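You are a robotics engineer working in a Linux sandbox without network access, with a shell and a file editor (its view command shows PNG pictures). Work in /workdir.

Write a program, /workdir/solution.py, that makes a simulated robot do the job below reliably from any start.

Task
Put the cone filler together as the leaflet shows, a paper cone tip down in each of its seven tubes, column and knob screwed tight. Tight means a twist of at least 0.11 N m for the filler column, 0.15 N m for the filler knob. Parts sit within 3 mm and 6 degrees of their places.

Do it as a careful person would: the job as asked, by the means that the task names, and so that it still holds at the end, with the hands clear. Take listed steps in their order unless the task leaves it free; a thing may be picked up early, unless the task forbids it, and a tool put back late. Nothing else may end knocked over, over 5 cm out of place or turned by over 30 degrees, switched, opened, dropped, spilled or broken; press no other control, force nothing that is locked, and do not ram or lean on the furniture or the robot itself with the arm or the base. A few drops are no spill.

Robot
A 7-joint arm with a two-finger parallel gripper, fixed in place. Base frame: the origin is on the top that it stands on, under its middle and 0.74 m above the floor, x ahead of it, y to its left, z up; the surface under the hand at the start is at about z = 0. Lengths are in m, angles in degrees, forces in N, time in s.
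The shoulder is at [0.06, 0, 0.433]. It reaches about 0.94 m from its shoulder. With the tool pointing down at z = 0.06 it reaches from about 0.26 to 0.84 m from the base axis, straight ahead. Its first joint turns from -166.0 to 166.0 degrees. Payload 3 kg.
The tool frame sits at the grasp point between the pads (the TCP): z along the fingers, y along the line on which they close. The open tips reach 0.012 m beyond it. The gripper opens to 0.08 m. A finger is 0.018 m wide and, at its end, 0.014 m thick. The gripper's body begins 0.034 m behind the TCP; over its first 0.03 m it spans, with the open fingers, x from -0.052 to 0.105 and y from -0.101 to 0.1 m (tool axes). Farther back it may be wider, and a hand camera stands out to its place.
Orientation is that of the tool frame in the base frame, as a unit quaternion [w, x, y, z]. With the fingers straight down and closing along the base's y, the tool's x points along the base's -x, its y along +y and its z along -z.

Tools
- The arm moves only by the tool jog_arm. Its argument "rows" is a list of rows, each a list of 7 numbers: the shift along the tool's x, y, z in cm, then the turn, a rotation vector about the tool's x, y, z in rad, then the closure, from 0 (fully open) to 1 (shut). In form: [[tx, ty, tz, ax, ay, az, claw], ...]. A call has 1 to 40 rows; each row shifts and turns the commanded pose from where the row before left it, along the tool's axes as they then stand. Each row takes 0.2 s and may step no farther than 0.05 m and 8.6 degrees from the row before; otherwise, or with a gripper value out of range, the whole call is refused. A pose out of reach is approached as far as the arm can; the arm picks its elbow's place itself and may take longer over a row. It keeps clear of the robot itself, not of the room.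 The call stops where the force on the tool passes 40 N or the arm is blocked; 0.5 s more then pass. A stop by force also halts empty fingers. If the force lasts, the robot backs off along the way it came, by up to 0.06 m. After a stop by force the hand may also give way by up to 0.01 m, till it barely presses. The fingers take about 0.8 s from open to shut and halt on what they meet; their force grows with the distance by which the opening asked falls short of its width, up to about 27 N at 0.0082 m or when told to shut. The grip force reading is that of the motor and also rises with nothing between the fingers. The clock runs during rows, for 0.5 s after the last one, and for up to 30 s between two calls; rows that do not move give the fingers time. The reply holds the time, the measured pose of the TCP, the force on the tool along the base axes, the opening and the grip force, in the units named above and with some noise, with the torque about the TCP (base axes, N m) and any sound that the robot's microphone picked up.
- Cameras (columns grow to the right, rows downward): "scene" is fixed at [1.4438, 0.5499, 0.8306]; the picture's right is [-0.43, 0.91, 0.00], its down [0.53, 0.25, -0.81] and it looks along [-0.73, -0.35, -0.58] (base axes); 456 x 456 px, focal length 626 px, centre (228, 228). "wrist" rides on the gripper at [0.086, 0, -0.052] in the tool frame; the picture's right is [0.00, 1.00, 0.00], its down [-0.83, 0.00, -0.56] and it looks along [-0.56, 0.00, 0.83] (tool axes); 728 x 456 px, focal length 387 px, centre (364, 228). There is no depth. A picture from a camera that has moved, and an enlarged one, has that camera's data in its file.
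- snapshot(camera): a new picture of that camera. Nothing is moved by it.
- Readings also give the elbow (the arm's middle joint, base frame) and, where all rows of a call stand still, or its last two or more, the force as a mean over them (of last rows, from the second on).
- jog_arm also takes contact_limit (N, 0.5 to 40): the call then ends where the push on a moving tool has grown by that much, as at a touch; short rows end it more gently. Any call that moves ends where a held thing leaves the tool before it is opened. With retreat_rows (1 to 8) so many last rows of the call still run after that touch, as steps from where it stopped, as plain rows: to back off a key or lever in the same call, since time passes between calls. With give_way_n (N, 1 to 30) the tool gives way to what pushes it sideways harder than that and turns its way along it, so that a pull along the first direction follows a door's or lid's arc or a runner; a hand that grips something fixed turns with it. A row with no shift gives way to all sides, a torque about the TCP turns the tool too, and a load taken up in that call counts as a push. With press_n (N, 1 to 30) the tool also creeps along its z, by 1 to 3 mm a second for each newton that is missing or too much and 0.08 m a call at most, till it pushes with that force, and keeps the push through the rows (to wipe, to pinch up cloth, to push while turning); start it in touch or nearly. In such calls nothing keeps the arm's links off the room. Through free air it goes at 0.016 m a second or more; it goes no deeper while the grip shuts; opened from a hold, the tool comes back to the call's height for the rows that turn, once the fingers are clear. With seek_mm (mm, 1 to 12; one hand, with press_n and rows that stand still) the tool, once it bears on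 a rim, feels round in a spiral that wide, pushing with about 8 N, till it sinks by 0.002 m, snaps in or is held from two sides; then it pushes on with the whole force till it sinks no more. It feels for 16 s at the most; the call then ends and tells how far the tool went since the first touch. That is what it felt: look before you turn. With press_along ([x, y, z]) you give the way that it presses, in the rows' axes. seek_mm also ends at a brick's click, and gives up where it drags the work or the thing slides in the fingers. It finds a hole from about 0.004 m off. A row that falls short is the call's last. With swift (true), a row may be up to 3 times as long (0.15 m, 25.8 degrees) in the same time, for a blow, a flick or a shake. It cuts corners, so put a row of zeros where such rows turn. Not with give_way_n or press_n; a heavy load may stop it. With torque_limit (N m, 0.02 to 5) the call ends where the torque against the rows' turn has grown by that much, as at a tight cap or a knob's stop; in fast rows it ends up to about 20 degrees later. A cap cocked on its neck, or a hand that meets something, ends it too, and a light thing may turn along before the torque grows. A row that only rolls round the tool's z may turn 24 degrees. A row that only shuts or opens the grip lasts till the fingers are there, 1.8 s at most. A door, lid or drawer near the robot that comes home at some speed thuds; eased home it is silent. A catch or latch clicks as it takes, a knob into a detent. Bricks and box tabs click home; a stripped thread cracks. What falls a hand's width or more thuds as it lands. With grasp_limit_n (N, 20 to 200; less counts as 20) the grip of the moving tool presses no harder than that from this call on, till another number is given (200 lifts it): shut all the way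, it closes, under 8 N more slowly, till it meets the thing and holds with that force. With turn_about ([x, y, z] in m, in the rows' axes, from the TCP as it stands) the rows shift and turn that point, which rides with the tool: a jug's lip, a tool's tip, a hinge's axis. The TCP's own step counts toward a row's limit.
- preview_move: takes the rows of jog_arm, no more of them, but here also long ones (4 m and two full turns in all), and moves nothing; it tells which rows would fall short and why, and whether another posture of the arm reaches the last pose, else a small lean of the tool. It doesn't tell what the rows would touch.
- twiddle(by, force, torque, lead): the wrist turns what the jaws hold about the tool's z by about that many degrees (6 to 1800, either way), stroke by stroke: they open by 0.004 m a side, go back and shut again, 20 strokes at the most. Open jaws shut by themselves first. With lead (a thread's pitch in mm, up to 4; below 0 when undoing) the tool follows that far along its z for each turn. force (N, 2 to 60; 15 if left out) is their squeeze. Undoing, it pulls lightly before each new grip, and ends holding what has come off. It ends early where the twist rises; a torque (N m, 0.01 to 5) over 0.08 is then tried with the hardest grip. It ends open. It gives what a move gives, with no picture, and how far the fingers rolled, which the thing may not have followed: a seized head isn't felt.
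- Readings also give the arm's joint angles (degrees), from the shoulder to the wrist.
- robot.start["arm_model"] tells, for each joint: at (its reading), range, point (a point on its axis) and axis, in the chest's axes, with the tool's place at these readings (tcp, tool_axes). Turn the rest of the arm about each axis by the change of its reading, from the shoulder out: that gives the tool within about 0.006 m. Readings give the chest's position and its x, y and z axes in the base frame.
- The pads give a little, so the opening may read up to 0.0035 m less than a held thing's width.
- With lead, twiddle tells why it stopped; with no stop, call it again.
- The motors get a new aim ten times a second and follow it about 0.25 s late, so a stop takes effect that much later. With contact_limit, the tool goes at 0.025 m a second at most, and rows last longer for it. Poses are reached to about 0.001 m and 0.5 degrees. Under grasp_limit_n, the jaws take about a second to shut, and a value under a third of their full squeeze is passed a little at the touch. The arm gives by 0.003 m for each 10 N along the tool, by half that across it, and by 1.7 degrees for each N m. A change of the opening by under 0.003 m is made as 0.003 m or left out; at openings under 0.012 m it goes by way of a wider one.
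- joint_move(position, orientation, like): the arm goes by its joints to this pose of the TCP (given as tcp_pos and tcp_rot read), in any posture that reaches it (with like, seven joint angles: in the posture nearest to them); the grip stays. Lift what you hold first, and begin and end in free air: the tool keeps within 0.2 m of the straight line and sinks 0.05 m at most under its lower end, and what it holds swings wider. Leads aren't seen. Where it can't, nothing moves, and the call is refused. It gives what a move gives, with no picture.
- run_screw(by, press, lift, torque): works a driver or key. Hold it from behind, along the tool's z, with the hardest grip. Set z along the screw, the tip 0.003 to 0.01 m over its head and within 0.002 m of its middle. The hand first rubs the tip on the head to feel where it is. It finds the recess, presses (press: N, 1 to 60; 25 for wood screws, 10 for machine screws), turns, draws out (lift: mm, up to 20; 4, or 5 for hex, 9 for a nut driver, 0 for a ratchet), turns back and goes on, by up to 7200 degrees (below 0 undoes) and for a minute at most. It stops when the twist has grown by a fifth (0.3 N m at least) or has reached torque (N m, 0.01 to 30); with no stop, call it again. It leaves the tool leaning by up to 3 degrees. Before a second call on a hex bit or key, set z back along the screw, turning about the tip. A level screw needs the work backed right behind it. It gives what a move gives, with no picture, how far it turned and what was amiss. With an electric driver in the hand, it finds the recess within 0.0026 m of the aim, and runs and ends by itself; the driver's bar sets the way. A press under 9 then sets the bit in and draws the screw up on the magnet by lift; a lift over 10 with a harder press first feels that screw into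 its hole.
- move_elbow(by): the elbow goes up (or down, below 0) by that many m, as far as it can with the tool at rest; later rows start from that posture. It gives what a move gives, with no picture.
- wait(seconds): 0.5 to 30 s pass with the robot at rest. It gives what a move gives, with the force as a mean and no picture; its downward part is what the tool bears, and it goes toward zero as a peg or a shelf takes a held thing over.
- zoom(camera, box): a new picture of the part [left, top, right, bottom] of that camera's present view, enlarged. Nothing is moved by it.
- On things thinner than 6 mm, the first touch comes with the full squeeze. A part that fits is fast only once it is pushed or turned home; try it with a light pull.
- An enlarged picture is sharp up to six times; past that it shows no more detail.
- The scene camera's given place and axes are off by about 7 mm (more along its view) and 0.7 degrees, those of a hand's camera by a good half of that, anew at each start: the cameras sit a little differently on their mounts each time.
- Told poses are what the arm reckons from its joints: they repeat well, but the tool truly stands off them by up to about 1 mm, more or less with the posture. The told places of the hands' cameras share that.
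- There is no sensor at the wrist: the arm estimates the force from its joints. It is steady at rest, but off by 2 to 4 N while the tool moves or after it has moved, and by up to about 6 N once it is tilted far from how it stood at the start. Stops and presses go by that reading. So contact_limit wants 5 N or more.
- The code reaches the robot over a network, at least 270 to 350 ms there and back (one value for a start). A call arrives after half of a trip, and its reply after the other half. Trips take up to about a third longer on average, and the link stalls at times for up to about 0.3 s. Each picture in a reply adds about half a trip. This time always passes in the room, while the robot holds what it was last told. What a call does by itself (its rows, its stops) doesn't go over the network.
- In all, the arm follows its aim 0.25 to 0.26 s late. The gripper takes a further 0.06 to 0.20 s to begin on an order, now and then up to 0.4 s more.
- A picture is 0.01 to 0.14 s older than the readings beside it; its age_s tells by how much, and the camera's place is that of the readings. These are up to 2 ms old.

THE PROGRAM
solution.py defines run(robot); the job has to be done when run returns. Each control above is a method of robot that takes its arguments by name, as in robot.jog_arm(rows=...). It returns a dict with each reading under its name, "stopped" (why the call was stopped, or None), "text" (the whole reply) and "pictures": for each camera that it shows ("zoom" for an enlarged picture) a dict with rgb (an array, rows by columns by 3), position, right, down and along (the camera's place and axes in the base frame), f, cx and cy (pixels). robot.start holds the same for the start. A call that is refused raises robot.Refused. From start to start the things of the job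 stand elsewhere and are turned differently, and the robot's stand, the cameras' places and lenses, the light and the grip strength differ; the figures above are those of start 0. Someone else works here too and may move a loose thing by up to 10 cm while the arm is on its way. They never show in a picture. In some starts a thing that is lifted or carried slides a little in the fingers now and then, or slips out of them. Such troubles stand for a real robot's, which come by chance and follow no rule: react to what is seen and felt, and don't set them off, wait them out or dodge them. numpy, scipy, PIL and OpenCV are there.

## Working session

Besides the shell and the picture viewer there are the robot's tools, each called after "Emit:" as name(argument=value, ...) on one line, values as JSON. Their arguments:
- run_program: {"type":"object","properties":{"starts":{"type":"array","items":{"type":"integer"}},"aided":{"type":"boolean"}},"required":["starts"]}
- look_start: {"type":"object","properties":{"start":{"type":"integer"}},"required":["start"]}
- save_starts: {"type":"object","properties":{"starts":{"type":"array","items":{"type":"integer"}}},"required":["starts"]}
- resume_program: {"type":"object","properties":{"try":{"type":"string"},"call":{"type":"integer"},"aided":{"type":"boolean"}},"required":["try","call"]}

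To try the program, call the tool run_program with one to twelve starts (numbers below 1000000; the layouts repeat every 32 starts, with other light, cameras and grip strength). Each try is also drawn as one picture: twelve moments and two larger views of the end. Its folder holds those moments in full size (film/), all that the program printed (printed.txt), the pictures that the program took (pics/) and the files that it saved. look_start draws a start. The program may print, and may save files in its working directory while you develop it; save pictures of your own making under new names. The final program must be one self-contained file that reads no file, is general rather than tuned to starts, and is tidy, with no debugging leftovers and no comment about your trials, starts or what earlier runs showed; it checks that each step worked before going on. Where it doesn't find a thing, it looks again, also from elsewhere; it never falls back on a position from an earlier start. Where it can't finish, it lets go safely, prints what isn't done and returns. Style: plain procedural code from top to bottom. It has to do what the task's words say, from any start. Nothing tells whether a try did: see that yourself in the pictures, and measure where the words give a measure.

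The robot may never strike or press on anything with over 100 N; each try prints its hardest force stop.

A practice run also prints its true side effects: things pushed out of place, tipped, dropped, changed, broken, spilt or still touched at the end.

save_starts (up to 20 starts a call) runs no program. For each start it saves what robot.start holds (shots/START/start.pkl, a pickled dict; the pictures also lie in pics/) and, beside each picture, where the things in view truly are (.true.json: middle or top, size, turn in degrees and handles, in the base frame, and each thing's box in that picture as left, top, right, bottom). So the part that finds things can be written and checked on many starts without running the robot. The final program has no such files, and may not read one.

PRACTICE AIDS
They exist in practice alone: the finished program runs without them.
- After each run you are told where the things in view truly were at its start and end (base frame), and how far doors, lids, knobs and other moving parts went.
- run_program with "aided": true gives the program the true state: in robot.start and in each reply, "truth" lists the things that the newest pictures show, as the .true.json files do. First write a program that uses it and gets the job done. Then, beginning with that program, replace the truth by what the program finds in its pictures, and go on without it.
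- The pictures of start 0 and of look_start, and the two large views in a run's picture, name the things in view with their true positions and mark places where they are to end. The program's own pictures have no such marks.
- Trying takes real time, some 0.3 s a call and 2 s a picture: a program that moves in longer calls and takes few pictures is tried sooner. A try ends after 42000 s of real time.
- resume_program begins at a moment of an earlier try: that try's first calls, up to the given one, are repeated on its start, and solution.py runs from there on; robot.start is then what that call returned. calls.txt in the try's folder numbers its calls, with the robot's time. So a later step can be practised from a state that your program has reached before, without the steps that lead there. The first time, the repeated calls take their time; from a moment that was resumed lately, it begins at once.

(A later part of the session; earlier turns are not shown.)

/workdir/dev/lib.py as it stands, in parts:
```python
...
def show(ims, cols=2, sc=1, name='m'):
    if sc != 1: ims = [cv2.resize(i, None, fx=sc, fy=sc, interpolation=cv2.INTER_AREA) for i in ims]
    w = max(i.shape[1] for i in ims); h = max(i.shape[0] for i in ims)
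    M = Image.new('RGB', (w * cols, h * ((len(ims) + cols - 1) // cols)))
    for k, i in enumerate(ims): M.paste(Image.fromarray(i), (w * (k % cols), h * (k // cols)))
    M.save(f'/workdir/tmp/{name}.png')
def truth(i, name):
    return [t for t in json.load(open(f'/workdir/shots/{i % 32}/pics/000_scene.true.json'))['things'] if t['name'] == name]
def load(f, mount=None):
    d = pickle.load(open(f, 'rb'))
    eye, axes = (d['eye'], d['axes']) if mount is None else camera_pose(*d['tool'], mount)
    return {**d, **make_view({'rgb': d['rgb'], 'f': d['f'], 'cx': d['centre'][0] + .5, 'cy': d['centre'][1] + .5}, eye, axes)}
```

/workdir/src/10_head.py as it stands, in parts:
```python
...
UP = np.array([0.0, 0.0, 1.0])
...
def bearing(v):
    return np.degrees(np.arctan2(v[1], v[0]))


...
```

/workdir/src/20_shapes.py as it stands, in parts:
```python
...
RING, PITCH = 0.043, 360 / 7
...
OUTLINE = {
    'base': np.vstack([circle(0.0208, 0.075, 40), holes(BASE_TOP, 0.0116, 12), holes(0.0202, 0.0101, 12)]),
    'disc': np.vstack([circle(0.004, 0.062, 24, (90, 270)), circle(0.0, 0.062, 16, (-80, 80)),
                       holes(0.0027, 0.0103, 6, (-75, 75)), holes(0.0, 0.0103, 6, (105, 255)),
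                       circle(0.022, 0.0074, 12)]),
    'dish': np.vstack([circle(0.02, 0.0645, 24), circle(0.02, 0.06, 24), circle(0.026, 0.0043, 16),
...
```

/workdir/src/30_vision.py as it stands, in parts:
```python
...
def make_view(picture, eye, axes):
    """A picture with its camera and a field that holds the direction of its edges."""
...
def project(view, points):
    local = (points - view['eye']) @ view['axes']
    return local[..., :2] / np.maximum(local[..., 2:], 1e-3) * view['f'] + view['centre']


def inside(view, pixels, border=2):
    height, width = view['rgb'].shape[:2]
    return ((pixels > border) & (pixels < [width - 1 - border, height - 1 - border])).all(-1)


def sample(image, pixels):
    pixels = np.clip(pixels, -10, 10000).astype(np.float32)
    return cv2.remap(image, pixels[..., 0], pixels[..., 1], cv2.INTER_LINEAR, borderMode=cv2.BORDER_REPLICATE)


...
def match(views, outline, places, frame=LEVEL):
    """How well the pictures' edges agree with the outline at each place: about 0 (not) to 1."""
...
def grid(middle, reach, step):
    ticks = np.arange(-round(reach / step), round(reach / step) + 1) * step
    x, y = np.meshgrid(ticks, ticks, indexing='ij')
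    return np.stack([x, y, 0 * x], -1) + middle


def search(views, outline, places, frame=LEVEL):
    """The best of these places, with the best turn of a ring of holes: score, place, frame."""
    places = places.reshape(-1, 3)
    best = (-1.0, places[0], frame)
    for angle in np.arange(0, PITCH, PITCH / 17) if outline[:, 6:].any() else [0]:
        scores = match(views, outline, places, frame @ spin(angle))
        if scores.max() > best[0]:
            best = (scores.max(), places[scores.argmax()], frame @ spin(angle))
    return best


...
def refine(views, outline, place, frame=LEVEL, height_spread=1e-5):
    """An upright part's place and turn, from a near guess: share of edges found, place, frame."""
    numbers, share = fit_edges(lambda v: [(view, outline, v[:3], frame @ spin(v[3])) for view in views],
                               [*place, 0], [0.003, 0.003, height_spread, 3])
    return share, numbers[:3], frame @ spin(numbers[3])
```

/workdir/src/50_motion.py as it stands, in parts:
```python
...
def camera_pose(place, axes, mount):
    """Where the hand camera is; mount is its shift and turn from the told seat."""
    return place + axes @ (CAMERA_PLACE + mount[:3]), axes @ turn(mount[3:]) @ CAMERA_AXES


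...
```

View /workdir/tmp/m.png

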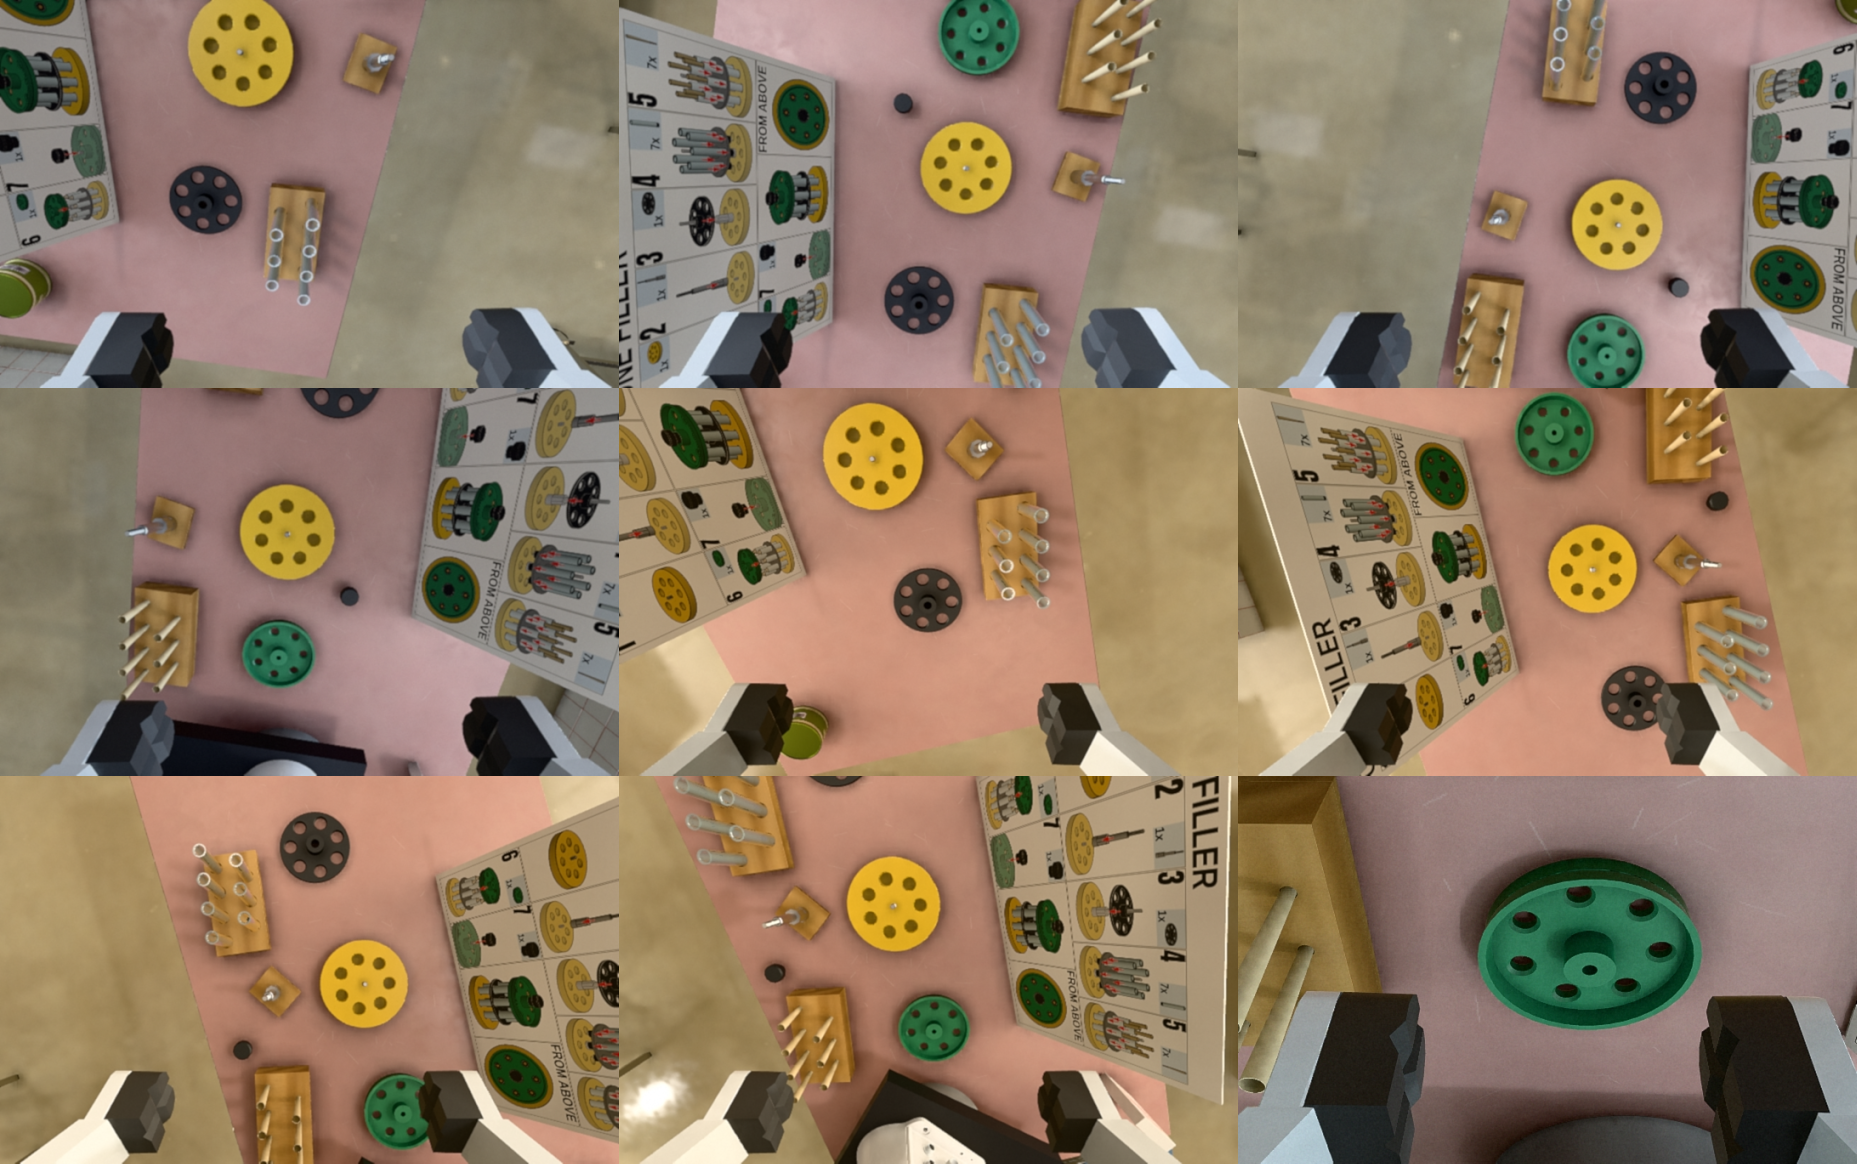

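```bash
cd /workdir/src; python3 - <<'E'
s=open('30_vision.py').read()
s=s.replace("""    places = places.reshape(-1, 3)
    best = (-1.0, places[0], frame)
    for angle in np.arange(0, PITCH, PITCH / 17) if outline[:, 6:].any() else [0]:
""","""    places, in_hole = places.reshape(-1, 3), outline[:, 6:].any(1)
    best = (-1.0, places[0], frame)
    if in_hole.any():
        places = places[np.argsort(-match(views, outline[~in_hole], places, frame))[:60]]
    for angle in np.arange(0, PITCH, PITCH / 17) if in_hole.any() else [0]:
""")
s+='''
def shrink(view, place, grain):
    """The view reduced so that a pixel spans about this length at the place."""
    scale = np.linalg.norm(place - view['eye']) / view['f'] / grain
    if scale > 0.85:
        return view
    rgb = cv2.resize(view['rgb'], None, fx=scale, fy=scale, interpolation=cv2.INTER_AREA)
    cx, cy = (view['centre'] + 0.5) * scale
    return make_view({'rgb': rgb, 'f': view['f'] * scale, 'cx': cx, 'cy': cy}, view['eye'], view['axes'])


def locate(views, outline, guess, reach, height_spread=1e-5):
    """Finds an upright part within reach of a guess: score, place, frame."""
    grain = 0.001 if abs(outline[:, :2]).max() > 0.03 else 0.0005
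    coarse = [shrink(view, guess + UP * outline[:, 2].max(), grain) for view in views]
    _, place, frame = search(coarse, outline, grid(guess, reach, 1.5 * grain))
    _, place, frame = refine(coarse, outline, place, frame, height_spread)
    _, place, frame = refine(views, outline, place, frame, height_spread)
    return match(coarse, outline, place, frame)[0], place, frame

'''
open('30_vision.py','w').write(s)
E
cat > 60_survey.py <<'E'

# ---------------------------------------------------------------- finding things

def remount(view, mount):
    eye, axes = camera_pose(*view['tool'], mount)
    return {**view, 'eye': eye, 'axes': axes}


def solve_mount(views, base):
    """The hand camera's true seat, from views of the base taken all round the tool's axis."""
    def misses(numbers):
        mount = numbers[:6] * spread
        seen = [remount(view, mount) for view, _ in sights]
        return np.concatenate([(view['eye'] + view['axes'] @ local - [*numbers[6:], 0]) / local[2] * [500, 500, 300]
                               for view, (_, local) in zip(seen, sights)] + [numbers[:6]])

    spread, mount = np.array([0.003] * 3 + [0.006] * 3), np.zeros(6)
    for reach in (0.02, 0.004):
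        sights = []
        for view in (remount(view, mount) for view in views):
            score, place, _ = locate([view], OUTLINE['base'], base, reach, 0.005)
            if score > 0.55:
                sights.append((view, (place - view['eye']) @ view['axes']))
        if len(sights) < 6:
            return None
        fit = least_squares(misses, [0] * 6 + [*base[:2]], loss='soft_l1', f_scale=2)
        mount, base = fit.x[:6] * spread, np.array([*fit.x[6:], 0])
        if abs(fit.fun).max() > 12:
            return None
    return mount, base


def colour_maps(views, cells):
    """For each cell, the share of the views in which it shows the table, wood, green or black."""
    shares, count = 0, 1e-6
    for view in views:
        pixels = project(view, cells)
        r, g, b = np.moveaxis(sample(cv2.GaussianBlur(view['rgb'], (0, 0), 1), pixels).astype(float) + 4, -1, 0)
        seen = inside(view, pixels)
        light = np.percentile(view['rgb'].max(2), 70)
        black = np.maximum(np.maximum(r, g), b) < 0.5 * light
        table = (r > 1.12 * g) & (r - g > 1.15 * (g - b)) & (r > 0.25 * light)
        wood = (b < 0.68 * g) & (g > 0.58 * r) & (g < 1.05 * r) & ~table
        shares, count = shares + np.array([table, wood, g > 1.15 * r, black & (r < 1.25 * g)]) * seen, count + seen
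    return dict(zip(('table', 'wood', 'green', 'black'), shares / count))

E
cat > ../dev/t2.py <<'E'
from lib import *
np.set_printoptions(precision=2,suppress=True,linewidth=200)
ims=[]; M={}
for st in (0,1,2,4):
    V=[load(f) for f in sorted(glob.glob(f'../runs/007_start{st}/*cal.pkl'))]; O=[load(f) for f in sorted(glob.glob(f'../runs/007_start{st}/*over.pkl'))]
    t=time.time(); sc,b,F=locate(O[1:2],OUTLINE['base'],O[0]['base'],.04)
    m,b=solve_mount(V,b); M[st]=(m,b); print(st,sc,m[:3]*1e3,np.degrees(m[3:]),b*1e3,truth(st,'filler base')[0]['centre'],time.time()-t)
    r=[locate([remount(v,m)],OUTLINE['base'],b,.004,.005) for v in V+O]
    print(np.array([[x[0],*(x[1]-b)*1e3,bearing(x[2][:,0])%PITCH] for x in r]).T)
    c=colour_maps([remount(v,m) for v in O],grid(b+UP*.015,.45,.002))
    ims.append((np.dstack([c['table']*.5+c['wood'],c['green']+c['wood'],c['black']]).clip(0,1)*255).astype(np.uint8))
show(ims,4); pickle.dump(M,open('../tmp/M.pkl','wb'))
E
cd ../dev; python3 t2.py
```

```text
0 0.9425729893287337 [-7.6  -2.58 10.48] [-0.45  0.43  0.05] [487.67  69.21   0.  ] [0.488, 0.069, 0.017] 1.1811015605926514
[[ 0.95  0.92  0.93  0.96  0.97  0.95  0.93  0.96  0.96  0.95  0.97  0.96]
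 [-0.02 -0.01 -0.09  0.06 -0.21  0.24  0.14 -0.15  1.67  0.72 -0.44 -0.82]
 [ 0.01 -0.08  0.18  0.09 -0.34 -0.21  0.18 -0.2  -0.48 -0.23  0.15  0.13]
 [-0.17  0.03  0.06 -0.03  0.28  0.04 -0.02 -0.17  0.59 -0.19  0.65  0.48]
 [11.53 11.55 11.47 11.42 11.46 11.48 11.51 11.51 11.43 11.59 11.56 11.57]]
1 0.9427641559564759 [-4.7  -1.82  7.26] [ 0.53 -0.01  0.04] [  70.34 -530.36    0.  ] [0.07, -0.529, 0.017] 1.0775775909423828
[[ 0.94  0.94  0.96  0.95  0.97  0.97  0.97  0.97  0.95  0.95  0.95  0.95]
 [ 0.21 -0.27  0.42  0.03 -0.23 -0.04 -0.17 -0.29  1.6   1.13  0.04 -0.51]
 [ 0.14 -0.09 -0.07  0.28 -0.23 -0.17  0.03 -0.13 -1.18 -1.73  0.02 -0.46]
 [ 0.43  0.2   0.14 -0.33  0.11 -0.15 -0.23 -0.28 -1.81 -0.53 -0.65 -0.33]
 [51.41  0.02 51.39 51.35 51.41 51.4   0.01 51.43 51.3  51.35 51.14 51.16]]
2 0.9661306750849739 [ 2.61  3.87 -2.28] [-0.08  0.06 -0.06] [ 266.58 -370.93    0.  ] [0.267, -0.371, 0.017] 1.0353317260742188
[[ 0.95  0.94  0.96  0.96  0.97  0.98  0.96  0.97  0.97  0.97  0.97  0.96]
 [-0.11 -0.04  0.27 -0.03 -0.06  0.04 -0.07 -0.09 -0.5  -0.36 -0.4  -0.78]
 [ 0.05 -0.22 -0.03  0.24  0.04 -0.04 -0.03 -0.06  0.02  0.44 -1.33 -0.92]
 [ 0.09  0.01 -0.06 -0.09  0.   -0.06 -0.   -0.06 -0.28  0.66  0.72  0.64]
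 [ 4.87  4.89  4.89  4.87  4.89  4.88  4.87  4.88  4.82  4.81  4.75  4.81]]
4 0.9338007130436351 [ 2.97 -1.06 -1.22] [0.04 0.14 0.02] [275.25 399.85   0.  ] [0.275, 0.399, 0.017] 1.0916037559509277
[[ 0.93  0.9   0.93  0.94  0.96  0.93  0.92  0.95  0.95  0.94  0.96  0.95]
 [-0.01 -0.05  0.03  0.08 -0.02  0.    0.03 -0.12  0.85 -1.19  1.65  0.31]
 [-0.01 -0.15 -0.12 -0.08  0.28  0.18  0.18  0.11  0.93  0.51  0.79 -0.06]
 [-0.09  0.12  0.19 -0.13 -0.45 -0.02  0.13  0.09 -0.93  0.23 -0.54 -0.88]
 [21.56 21.57 21.47 21.48 21.47 21.51 21.51 21.52 21.43 21.62 21.49 21.6 ]]
```

View /workdir/tmp/m.png

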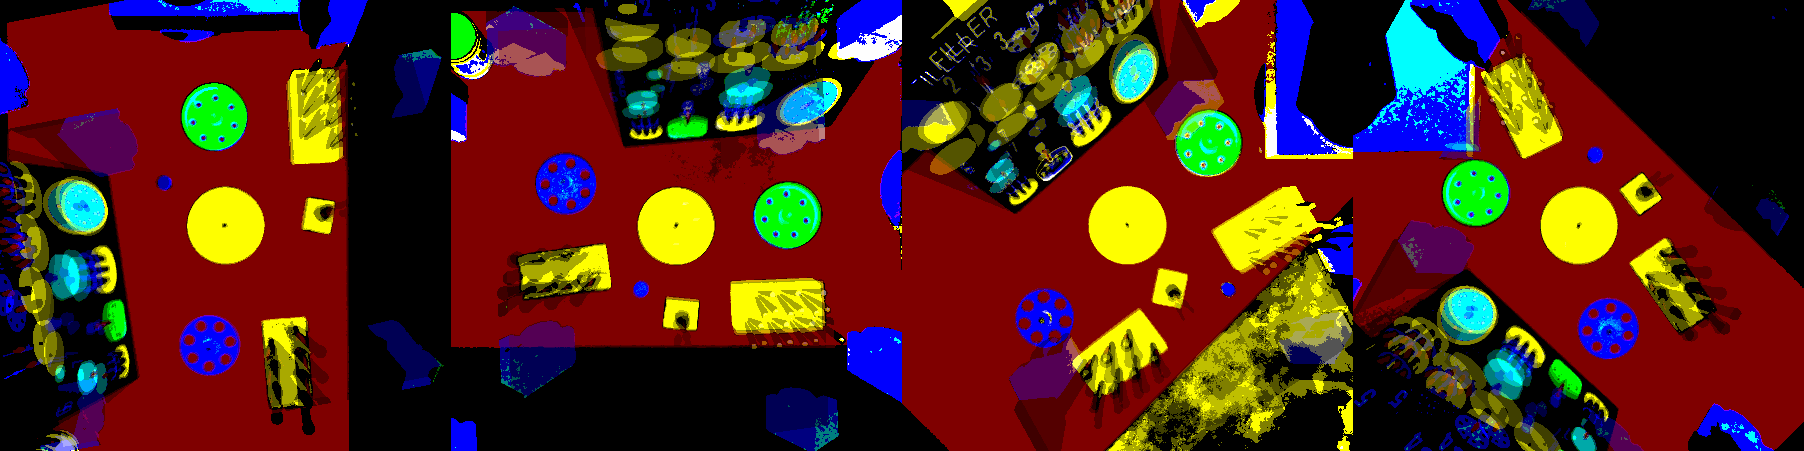

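```bash
cd /workdir && ls && ls src dev && cat src/10_head.py src/20_shapes.py src/30_vision.py
```

```text
dev
pics
runs
shots
solution.py
src
start0
tmp
dev:
dbg.py
g1.py
g2.py
g3.py
g4.py
g5.py
g6.py
g7.py
g8.py
g9.py
geo.py
kin.py
lib.py
mont.py
t1.py
t2.py
x1.py
x2.py
x3.py
x4.py
xlib.py

src:
10_head.py
20_shapes.py
30_vision.py
40_arm.py
50_motion.py
60_survey.py
"""Puts the cone filler together: column, guide disc, tubes, cones, dish, knob."""
import cv2
import numpy as np
from scipy import ndimage
from scipy.optimize import least_squares
from scipy.spatial.transform import Rotation

UP = np.array([0.0, 0.0, 1.0])
LEVEL = np.eye(3)


class Trouble(Exception):
    """A step did not work out."""


def unit(v):
    return v / np.maximum(np.linalg.norm(v, axis=-1, keepdims=True), 1e-12)


def turn(vector):
    return Rotation.from_rotvec(vector).as_matrix()


def spin(degrees):
    return turn(UP * np.radians(degrees))


def flat(v):
    return np.asarray(v) * [1, 1, 0]


def gap(a, b):
    """Distance as seen from above."""
    return np.linalg.norm(flat(np.asarray(a) - b), axis=-1)


def bearing(v):
    return np.degrees(np.arctan2(v[1], v[0]))


def wrap(degrees, period=360.0):
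    return (degrees + period / 2) % period - period / 2


# ---------------------------------------------------------------- the parts' shapes
# Every part is round. Its origin is the middle of its foot and its z is its axis. An outline is
# a table of edge points: place and tangent in a frame whose x faces the camera, and the offset
# of the hole that the point belongs to.

RING, PITCH = 0.043, 360 / 7
HOLES = np.array([spin(PITCH * k) @ [RING, 0, 0] for k in range(7)])
BASE_TOP = 0.022


def circle(z, radius, count, arc=(0, 360), offset=(0, 0, 0)):
    a = np.radians(arc[0] + (np.arange(count) + 0.5) / count * (arc[1] - arc[0]))
    c, s, o = np.cos(a), np.sin(a), np.zeros(count)
    return np.c_[radius * c, radius * s, o + z, -s, c, o, np.tile(offset, (count, 1))]


def holes(z, radius, count, arc=(0, 360)):
    return np.vstack([circle(z, radius, count, arc, hole) for hole in HOLES])


def flanks(low, high, low_radius, high_radius, count):
    z, r, o = np.linspace(low, high, count), np.linspace(low_radius, high_radius, count), np.zeros(count)
    slope = (high_radius - low_radius) / (high - low)
    return np.vstack([np.c_[o, side * r, z, o, o + side * slope, o + 1, o, o, o] for side in (-1, 1)])


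OUTLINE = {
    'base': np.vstack([circle(0.0208, 0.075, 40), holes(BASE_TOP, 0.0116, 12), holes(0.0202, 0.0101, 12)]),
    'disc': np.vstack([circle(0.004, 0.062, 24, (90, 270)), circle(0.0, 0.062, 16, (-80, 80)),
                       holes(0.0027, 0.0103, 6, (-75, 75)), holes(0.0, 0.0103, 6, (105, 255)),
                       circle(0.022, 0.0074, 12)]),
    'dish': np.vstack([circle(0.02, 0.0645, 24), circle(0.02, 0.06, 24), circle(0.026, 0.0043, 16),
                       circle(0.026, 0.015, 16), holes(0.010, 0.0091, 8), holes(0.008, 0.0071, 8)]),
    'knob': np.vstack([circle(0.023, 0.0157, 30, (70, 290)), circle(0.025, 0.0137, 20),
                       circle(0.0, 0.011, 6, (-40, 40))]),
    'column': np.vstack([circle(0.119, 0.003, 12), circle(0.1178, 0.004, 8, (90, 270)),
                         flanks(0.09, 0.115, 0.004, 0.004, 8), flanks(0.035, 0.08, 0.007, 0.007, 10),
                         circle(0.0835, 0.0058, 8, (-90, 90)), circle(0.029, 0.0115, 10, (-100, 100))]),
    'tube': np.vstack([circle(0.105, 0.0095, 24), circle(0.105, 0.007, 24), flanks(0.06, 0.1, 0.0095, 0.0095, 6)]),
    'cone': np.vstack([circle(0.109, 0.0058, 28), flanks(0.07, 0.105, 0.0047, 0.0059, 6)]),
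}


# ---------------------------------------------------------------- pictures

def make_view(picture, eye, axes):
    """A picture with its camera and a field that holds the direction of its edges."""
    smooth = cv2.GaussianBlur(np.sqrt(picture['rgb'].astype(np.float32) + 4), (0, 0), 0.9)
    gx, gy = cv2.Sobel(smooth, cv2.CV_32F, 1, 0) / 8, cv2.Sobel(smooth, cv2.CV_32F, 0, 1) / 8
    xx, yy, xy = (gx * gx).sum(2), (gy * gy).sum(2), (gx * gy).sum(2)
    grain = float(np.sqrt(np.percentile(xx + yy, 40)))
    field = np.dstack([xx - yy, 2 * xy]) / (xx + yy + (0.08 + 2.5 * grain) ** 2)[..., None]
    return {'rgb': picture['rgb'], 'smooth': smooth, 'field': field.astype(np.float32), 'grain': grain,
            'eye': eye, 'axes': axes, 'f': picture['f'], 'centre': np.array([picture['cx'], picture['cy']]) - 0.5}


def told_axes(picture):
    return Rotation.from_matrix(np.array([picture['right'], picture['down'], picture['along']]).T).as_matrix()


def project(view, points):
    local = (points - view['eye']) @ view['axes']
    return local[..., :2] / np.maximum(local[..., 2:], 1e-3) * view['f'] + view['centre']


def inside(view, pixels, border=2):
    height, width = view['rgb'].shape[:2]
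    return ((pixels > border) & (pixels < [width - 1 - border, height - 1 - border])).all(-1)


def sample(image, pixels):
    pixels = np.clip(pixels, -10, 10000).astype(np.float32)
    return cv2.remap(image, pixels[..., 0], pixels[..., 1], cv2.INTER_LINEAR, borderMode=cv2.BORDER_REPLICATE)


def trace(view, outline, places, frame):
    """Pixels and edge normals of an outline, for the part standing at each of these places."""
    axis = frame[:, 2]
    front = view['eye'] - places
    front = unit(front - np.outer(front @ axis, axis))
    facing = np.stack([front, np.cross(axis, front), np.broadcast_to(axis, front.shape)], 1)
    points = places[:, None] + outline[:, :3] @ facing + outline[:, 6:] @ frame.T
    pixels = project(view, points)
    tangents = unit(project(view, points + outline[:, 3:6] @ facing * 1e-4) - pixels)
    return pixels, tangents[..., ::-1] * [1, -1]


def match(views, outline, places, frame=LEVEL):
    """How well the pictures' edges agree with the outline at each place: about 0 (not) to 1."""
    places = np.atleast_2d(places)
    total, weight = np.zeros(len(places)), np.zeros(len(places))
    for view in views:
        for first in range(0, len(places), 4000):
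            batch = slice(first, first + 4000)
            pixels, n = trace(view, outline, places[batch], frame)
            field, seen = sample(view['field'], pixels), inside(view, pixels)
            agree = field[..., 0] * (n[..., 0] ** 2 - n[..., 1] ** 2) + field[..., 1] * 2 * n[..., 0] * n[..., 1]
            total[batch] += (agree * seen).mean(1)
            weight[batch] += seen.mean(1)
    return total / np.maximum(weight, 0.6 * len(views))


def grid(middle, reach, step):
    ticks = np.arange(-round(reach / step), round(reach / step) + 1) * step
    x, y = np.meshgrid(ticks, ticks, indexing='ij')
    return np.stack([x, y, 0 * x], -1) + middle


def search(views, outline, places, frame=LEVEL):
    """The best of these places, with the best turn of a ring of holes: score, place, frame."""
    places, in_hole = places.reshape(-1, 3), outline[:, 6:].any(1)
    best = (-1.0, places[0], frame)
    if in_hole.any():
        places = places[np.argsort(-match(views, outline[~in_hole], places, frame))[:60]]
    for angle in np.arange(0, PITCH, PITCH / 17) if in_hole.any() else [0]:
        scores = match(views, outline, places, frame @ spin(angle))
        if scores.max() > best[0]:
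            best = (scores.max(), places[scores.argmax()], frame @ spin(angle))
    return best


def nearest_edges(view, pixels, normals, reach):
    """For each pixel, the strongest edge nearby along its normal, and whether there is one."""
    steps = np.arange(-reach - 1, reach + 1.01, 0.5)
    profile = sample(view['smooth'], pixels[:, None] + normals[:, None] * steps[:, None])
    slope, steps = np.linalg.norm(profile[:, 2:] - profile[:, :-2], axis=2), steps[1:-1]
    slope = ndimage.gaussian_filter1d(slope, 1.0, axis=1, mode='nearest')
    middle = slope[:, 1:-1]
    peak = (middle >= slope[:, :-2]) & (middle > slope[:, 2:]) & (middle > 0.05 + 1.5 * view['grain'])
    merit = np.where(peak, np.sqrt(middle) * np.exp(-(steps[1:-1] / reach) ** 2), 0)
    rows, k = np.arange(len(pixels)), merit.argmax(1) + 1
    a, b, c = slope[rows, k - 1], slope[rows, k], slope[rows, k + 1]
    shift = steps[k] + np.clip(0.25 * (a - c) / np.minimum(a - 2 * b + c, -1e-6), -0.25, 0.25)
    return pixels + normals * shift[:, None], (merit.max(1) > 0) & inside(view, pixels)


def fit_edges(scene, guess, spread, reaches=(4, 2.5, 1.5, 1.5)):
    """Adjusts numbers until the outlines that scene(numbers) lists lie on the pictures' edges.

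    scene gives (view, outline, place, frame) entries; spread is how far off each guess may be.
    Returns the numbers and the share of the outlines' points that found their edge.
    """
    guess, spread = np.array(guess, float), np.array(spread, float)

    def traces(scaled):
        return [(view, *(part[0] for part in trace(view, outline, place[None], frame)))
                for view, outline, place, frame in scene(guess + scaled * spread)]

    def misses(scaled):
        return np.concatenate([((pixels - edge) * normals).sum(1)[found] for (_, pixels, _), (normals, edge, found)
                               in zip(traces(scaled), targets)] + [scaled * 0.5])

    scaled = np.zeros(len(guess))
    for reach in reaches:
        targets = [(normals, *nearest_edges(view, pixels, normals, reach)) for view, pixels, normals in traces(scaled)]
        scaled = least_squares(misses, scaled, loss='cauchy', f_scale=reach / 3, max_nfev=12).x
    shown = sum(inside(view, pixels).sum() for view, pixels, _ in traces(scaled))
    return guess + scaled * spread, (abs(misses(scaled)[:-len(guess)]) < 1.0).sum() / max(shown, 1)


def refine(views, outline, place, frame=LEVEL, height_spread=1e-5):
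    """An upright part's place and turn, from a near guess: share of edges found, place, frame."""
    numbers, share = fit_edges(lambda v: [(view, outline, v[:3], frame @ spin(v[3])) for view in views],
                               [*place, 0], [0.003, 0.003, height_spread, 3])
    return share, numbers[:3], frame @ spin(numbers[3])


def shrink(view, place, grain):
    """The view reduced so that a pixel spans about this length at the place."""
    scale = np.linalg.norm(place - view['eye']) / view['f'] / grain
    if scale > 0.85:
        return view
    rgb = cv2.resize(view['rgb'], None, fx=scale, fy=scale, interpolation=cv2.INTER_AREA)
    cx, cy = (view['centre'] + 0.5) * scale
    return make_view({'rgb': rgb, 'f': view['f'] * scale, 'cx': cx, 'cy': cy}, view['eye'], view['axes'])


def locate(views, outline, guess, reach, height_spread=1e-5):
    """Finds an upright part within reach of a guess: score, place, frame."""
    grain = 0.001 if abs(outline[:, :2]).max() > 0.03 else 0.0005
    coarse = [shrink(view, guess + UP * outline[:, 2].max(), grain) for view in views]
    _, place, frame = search(coarse, outline, grid(guess, reach, 1.5 * grain))
    _, place, frame = refine(coarse, outline, place, frame, height_spread)
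    _, place, frame = refine(views, outline, place, frame, height_spread)
    return match(coarse, outline, place, frame)[0], place, frame
```

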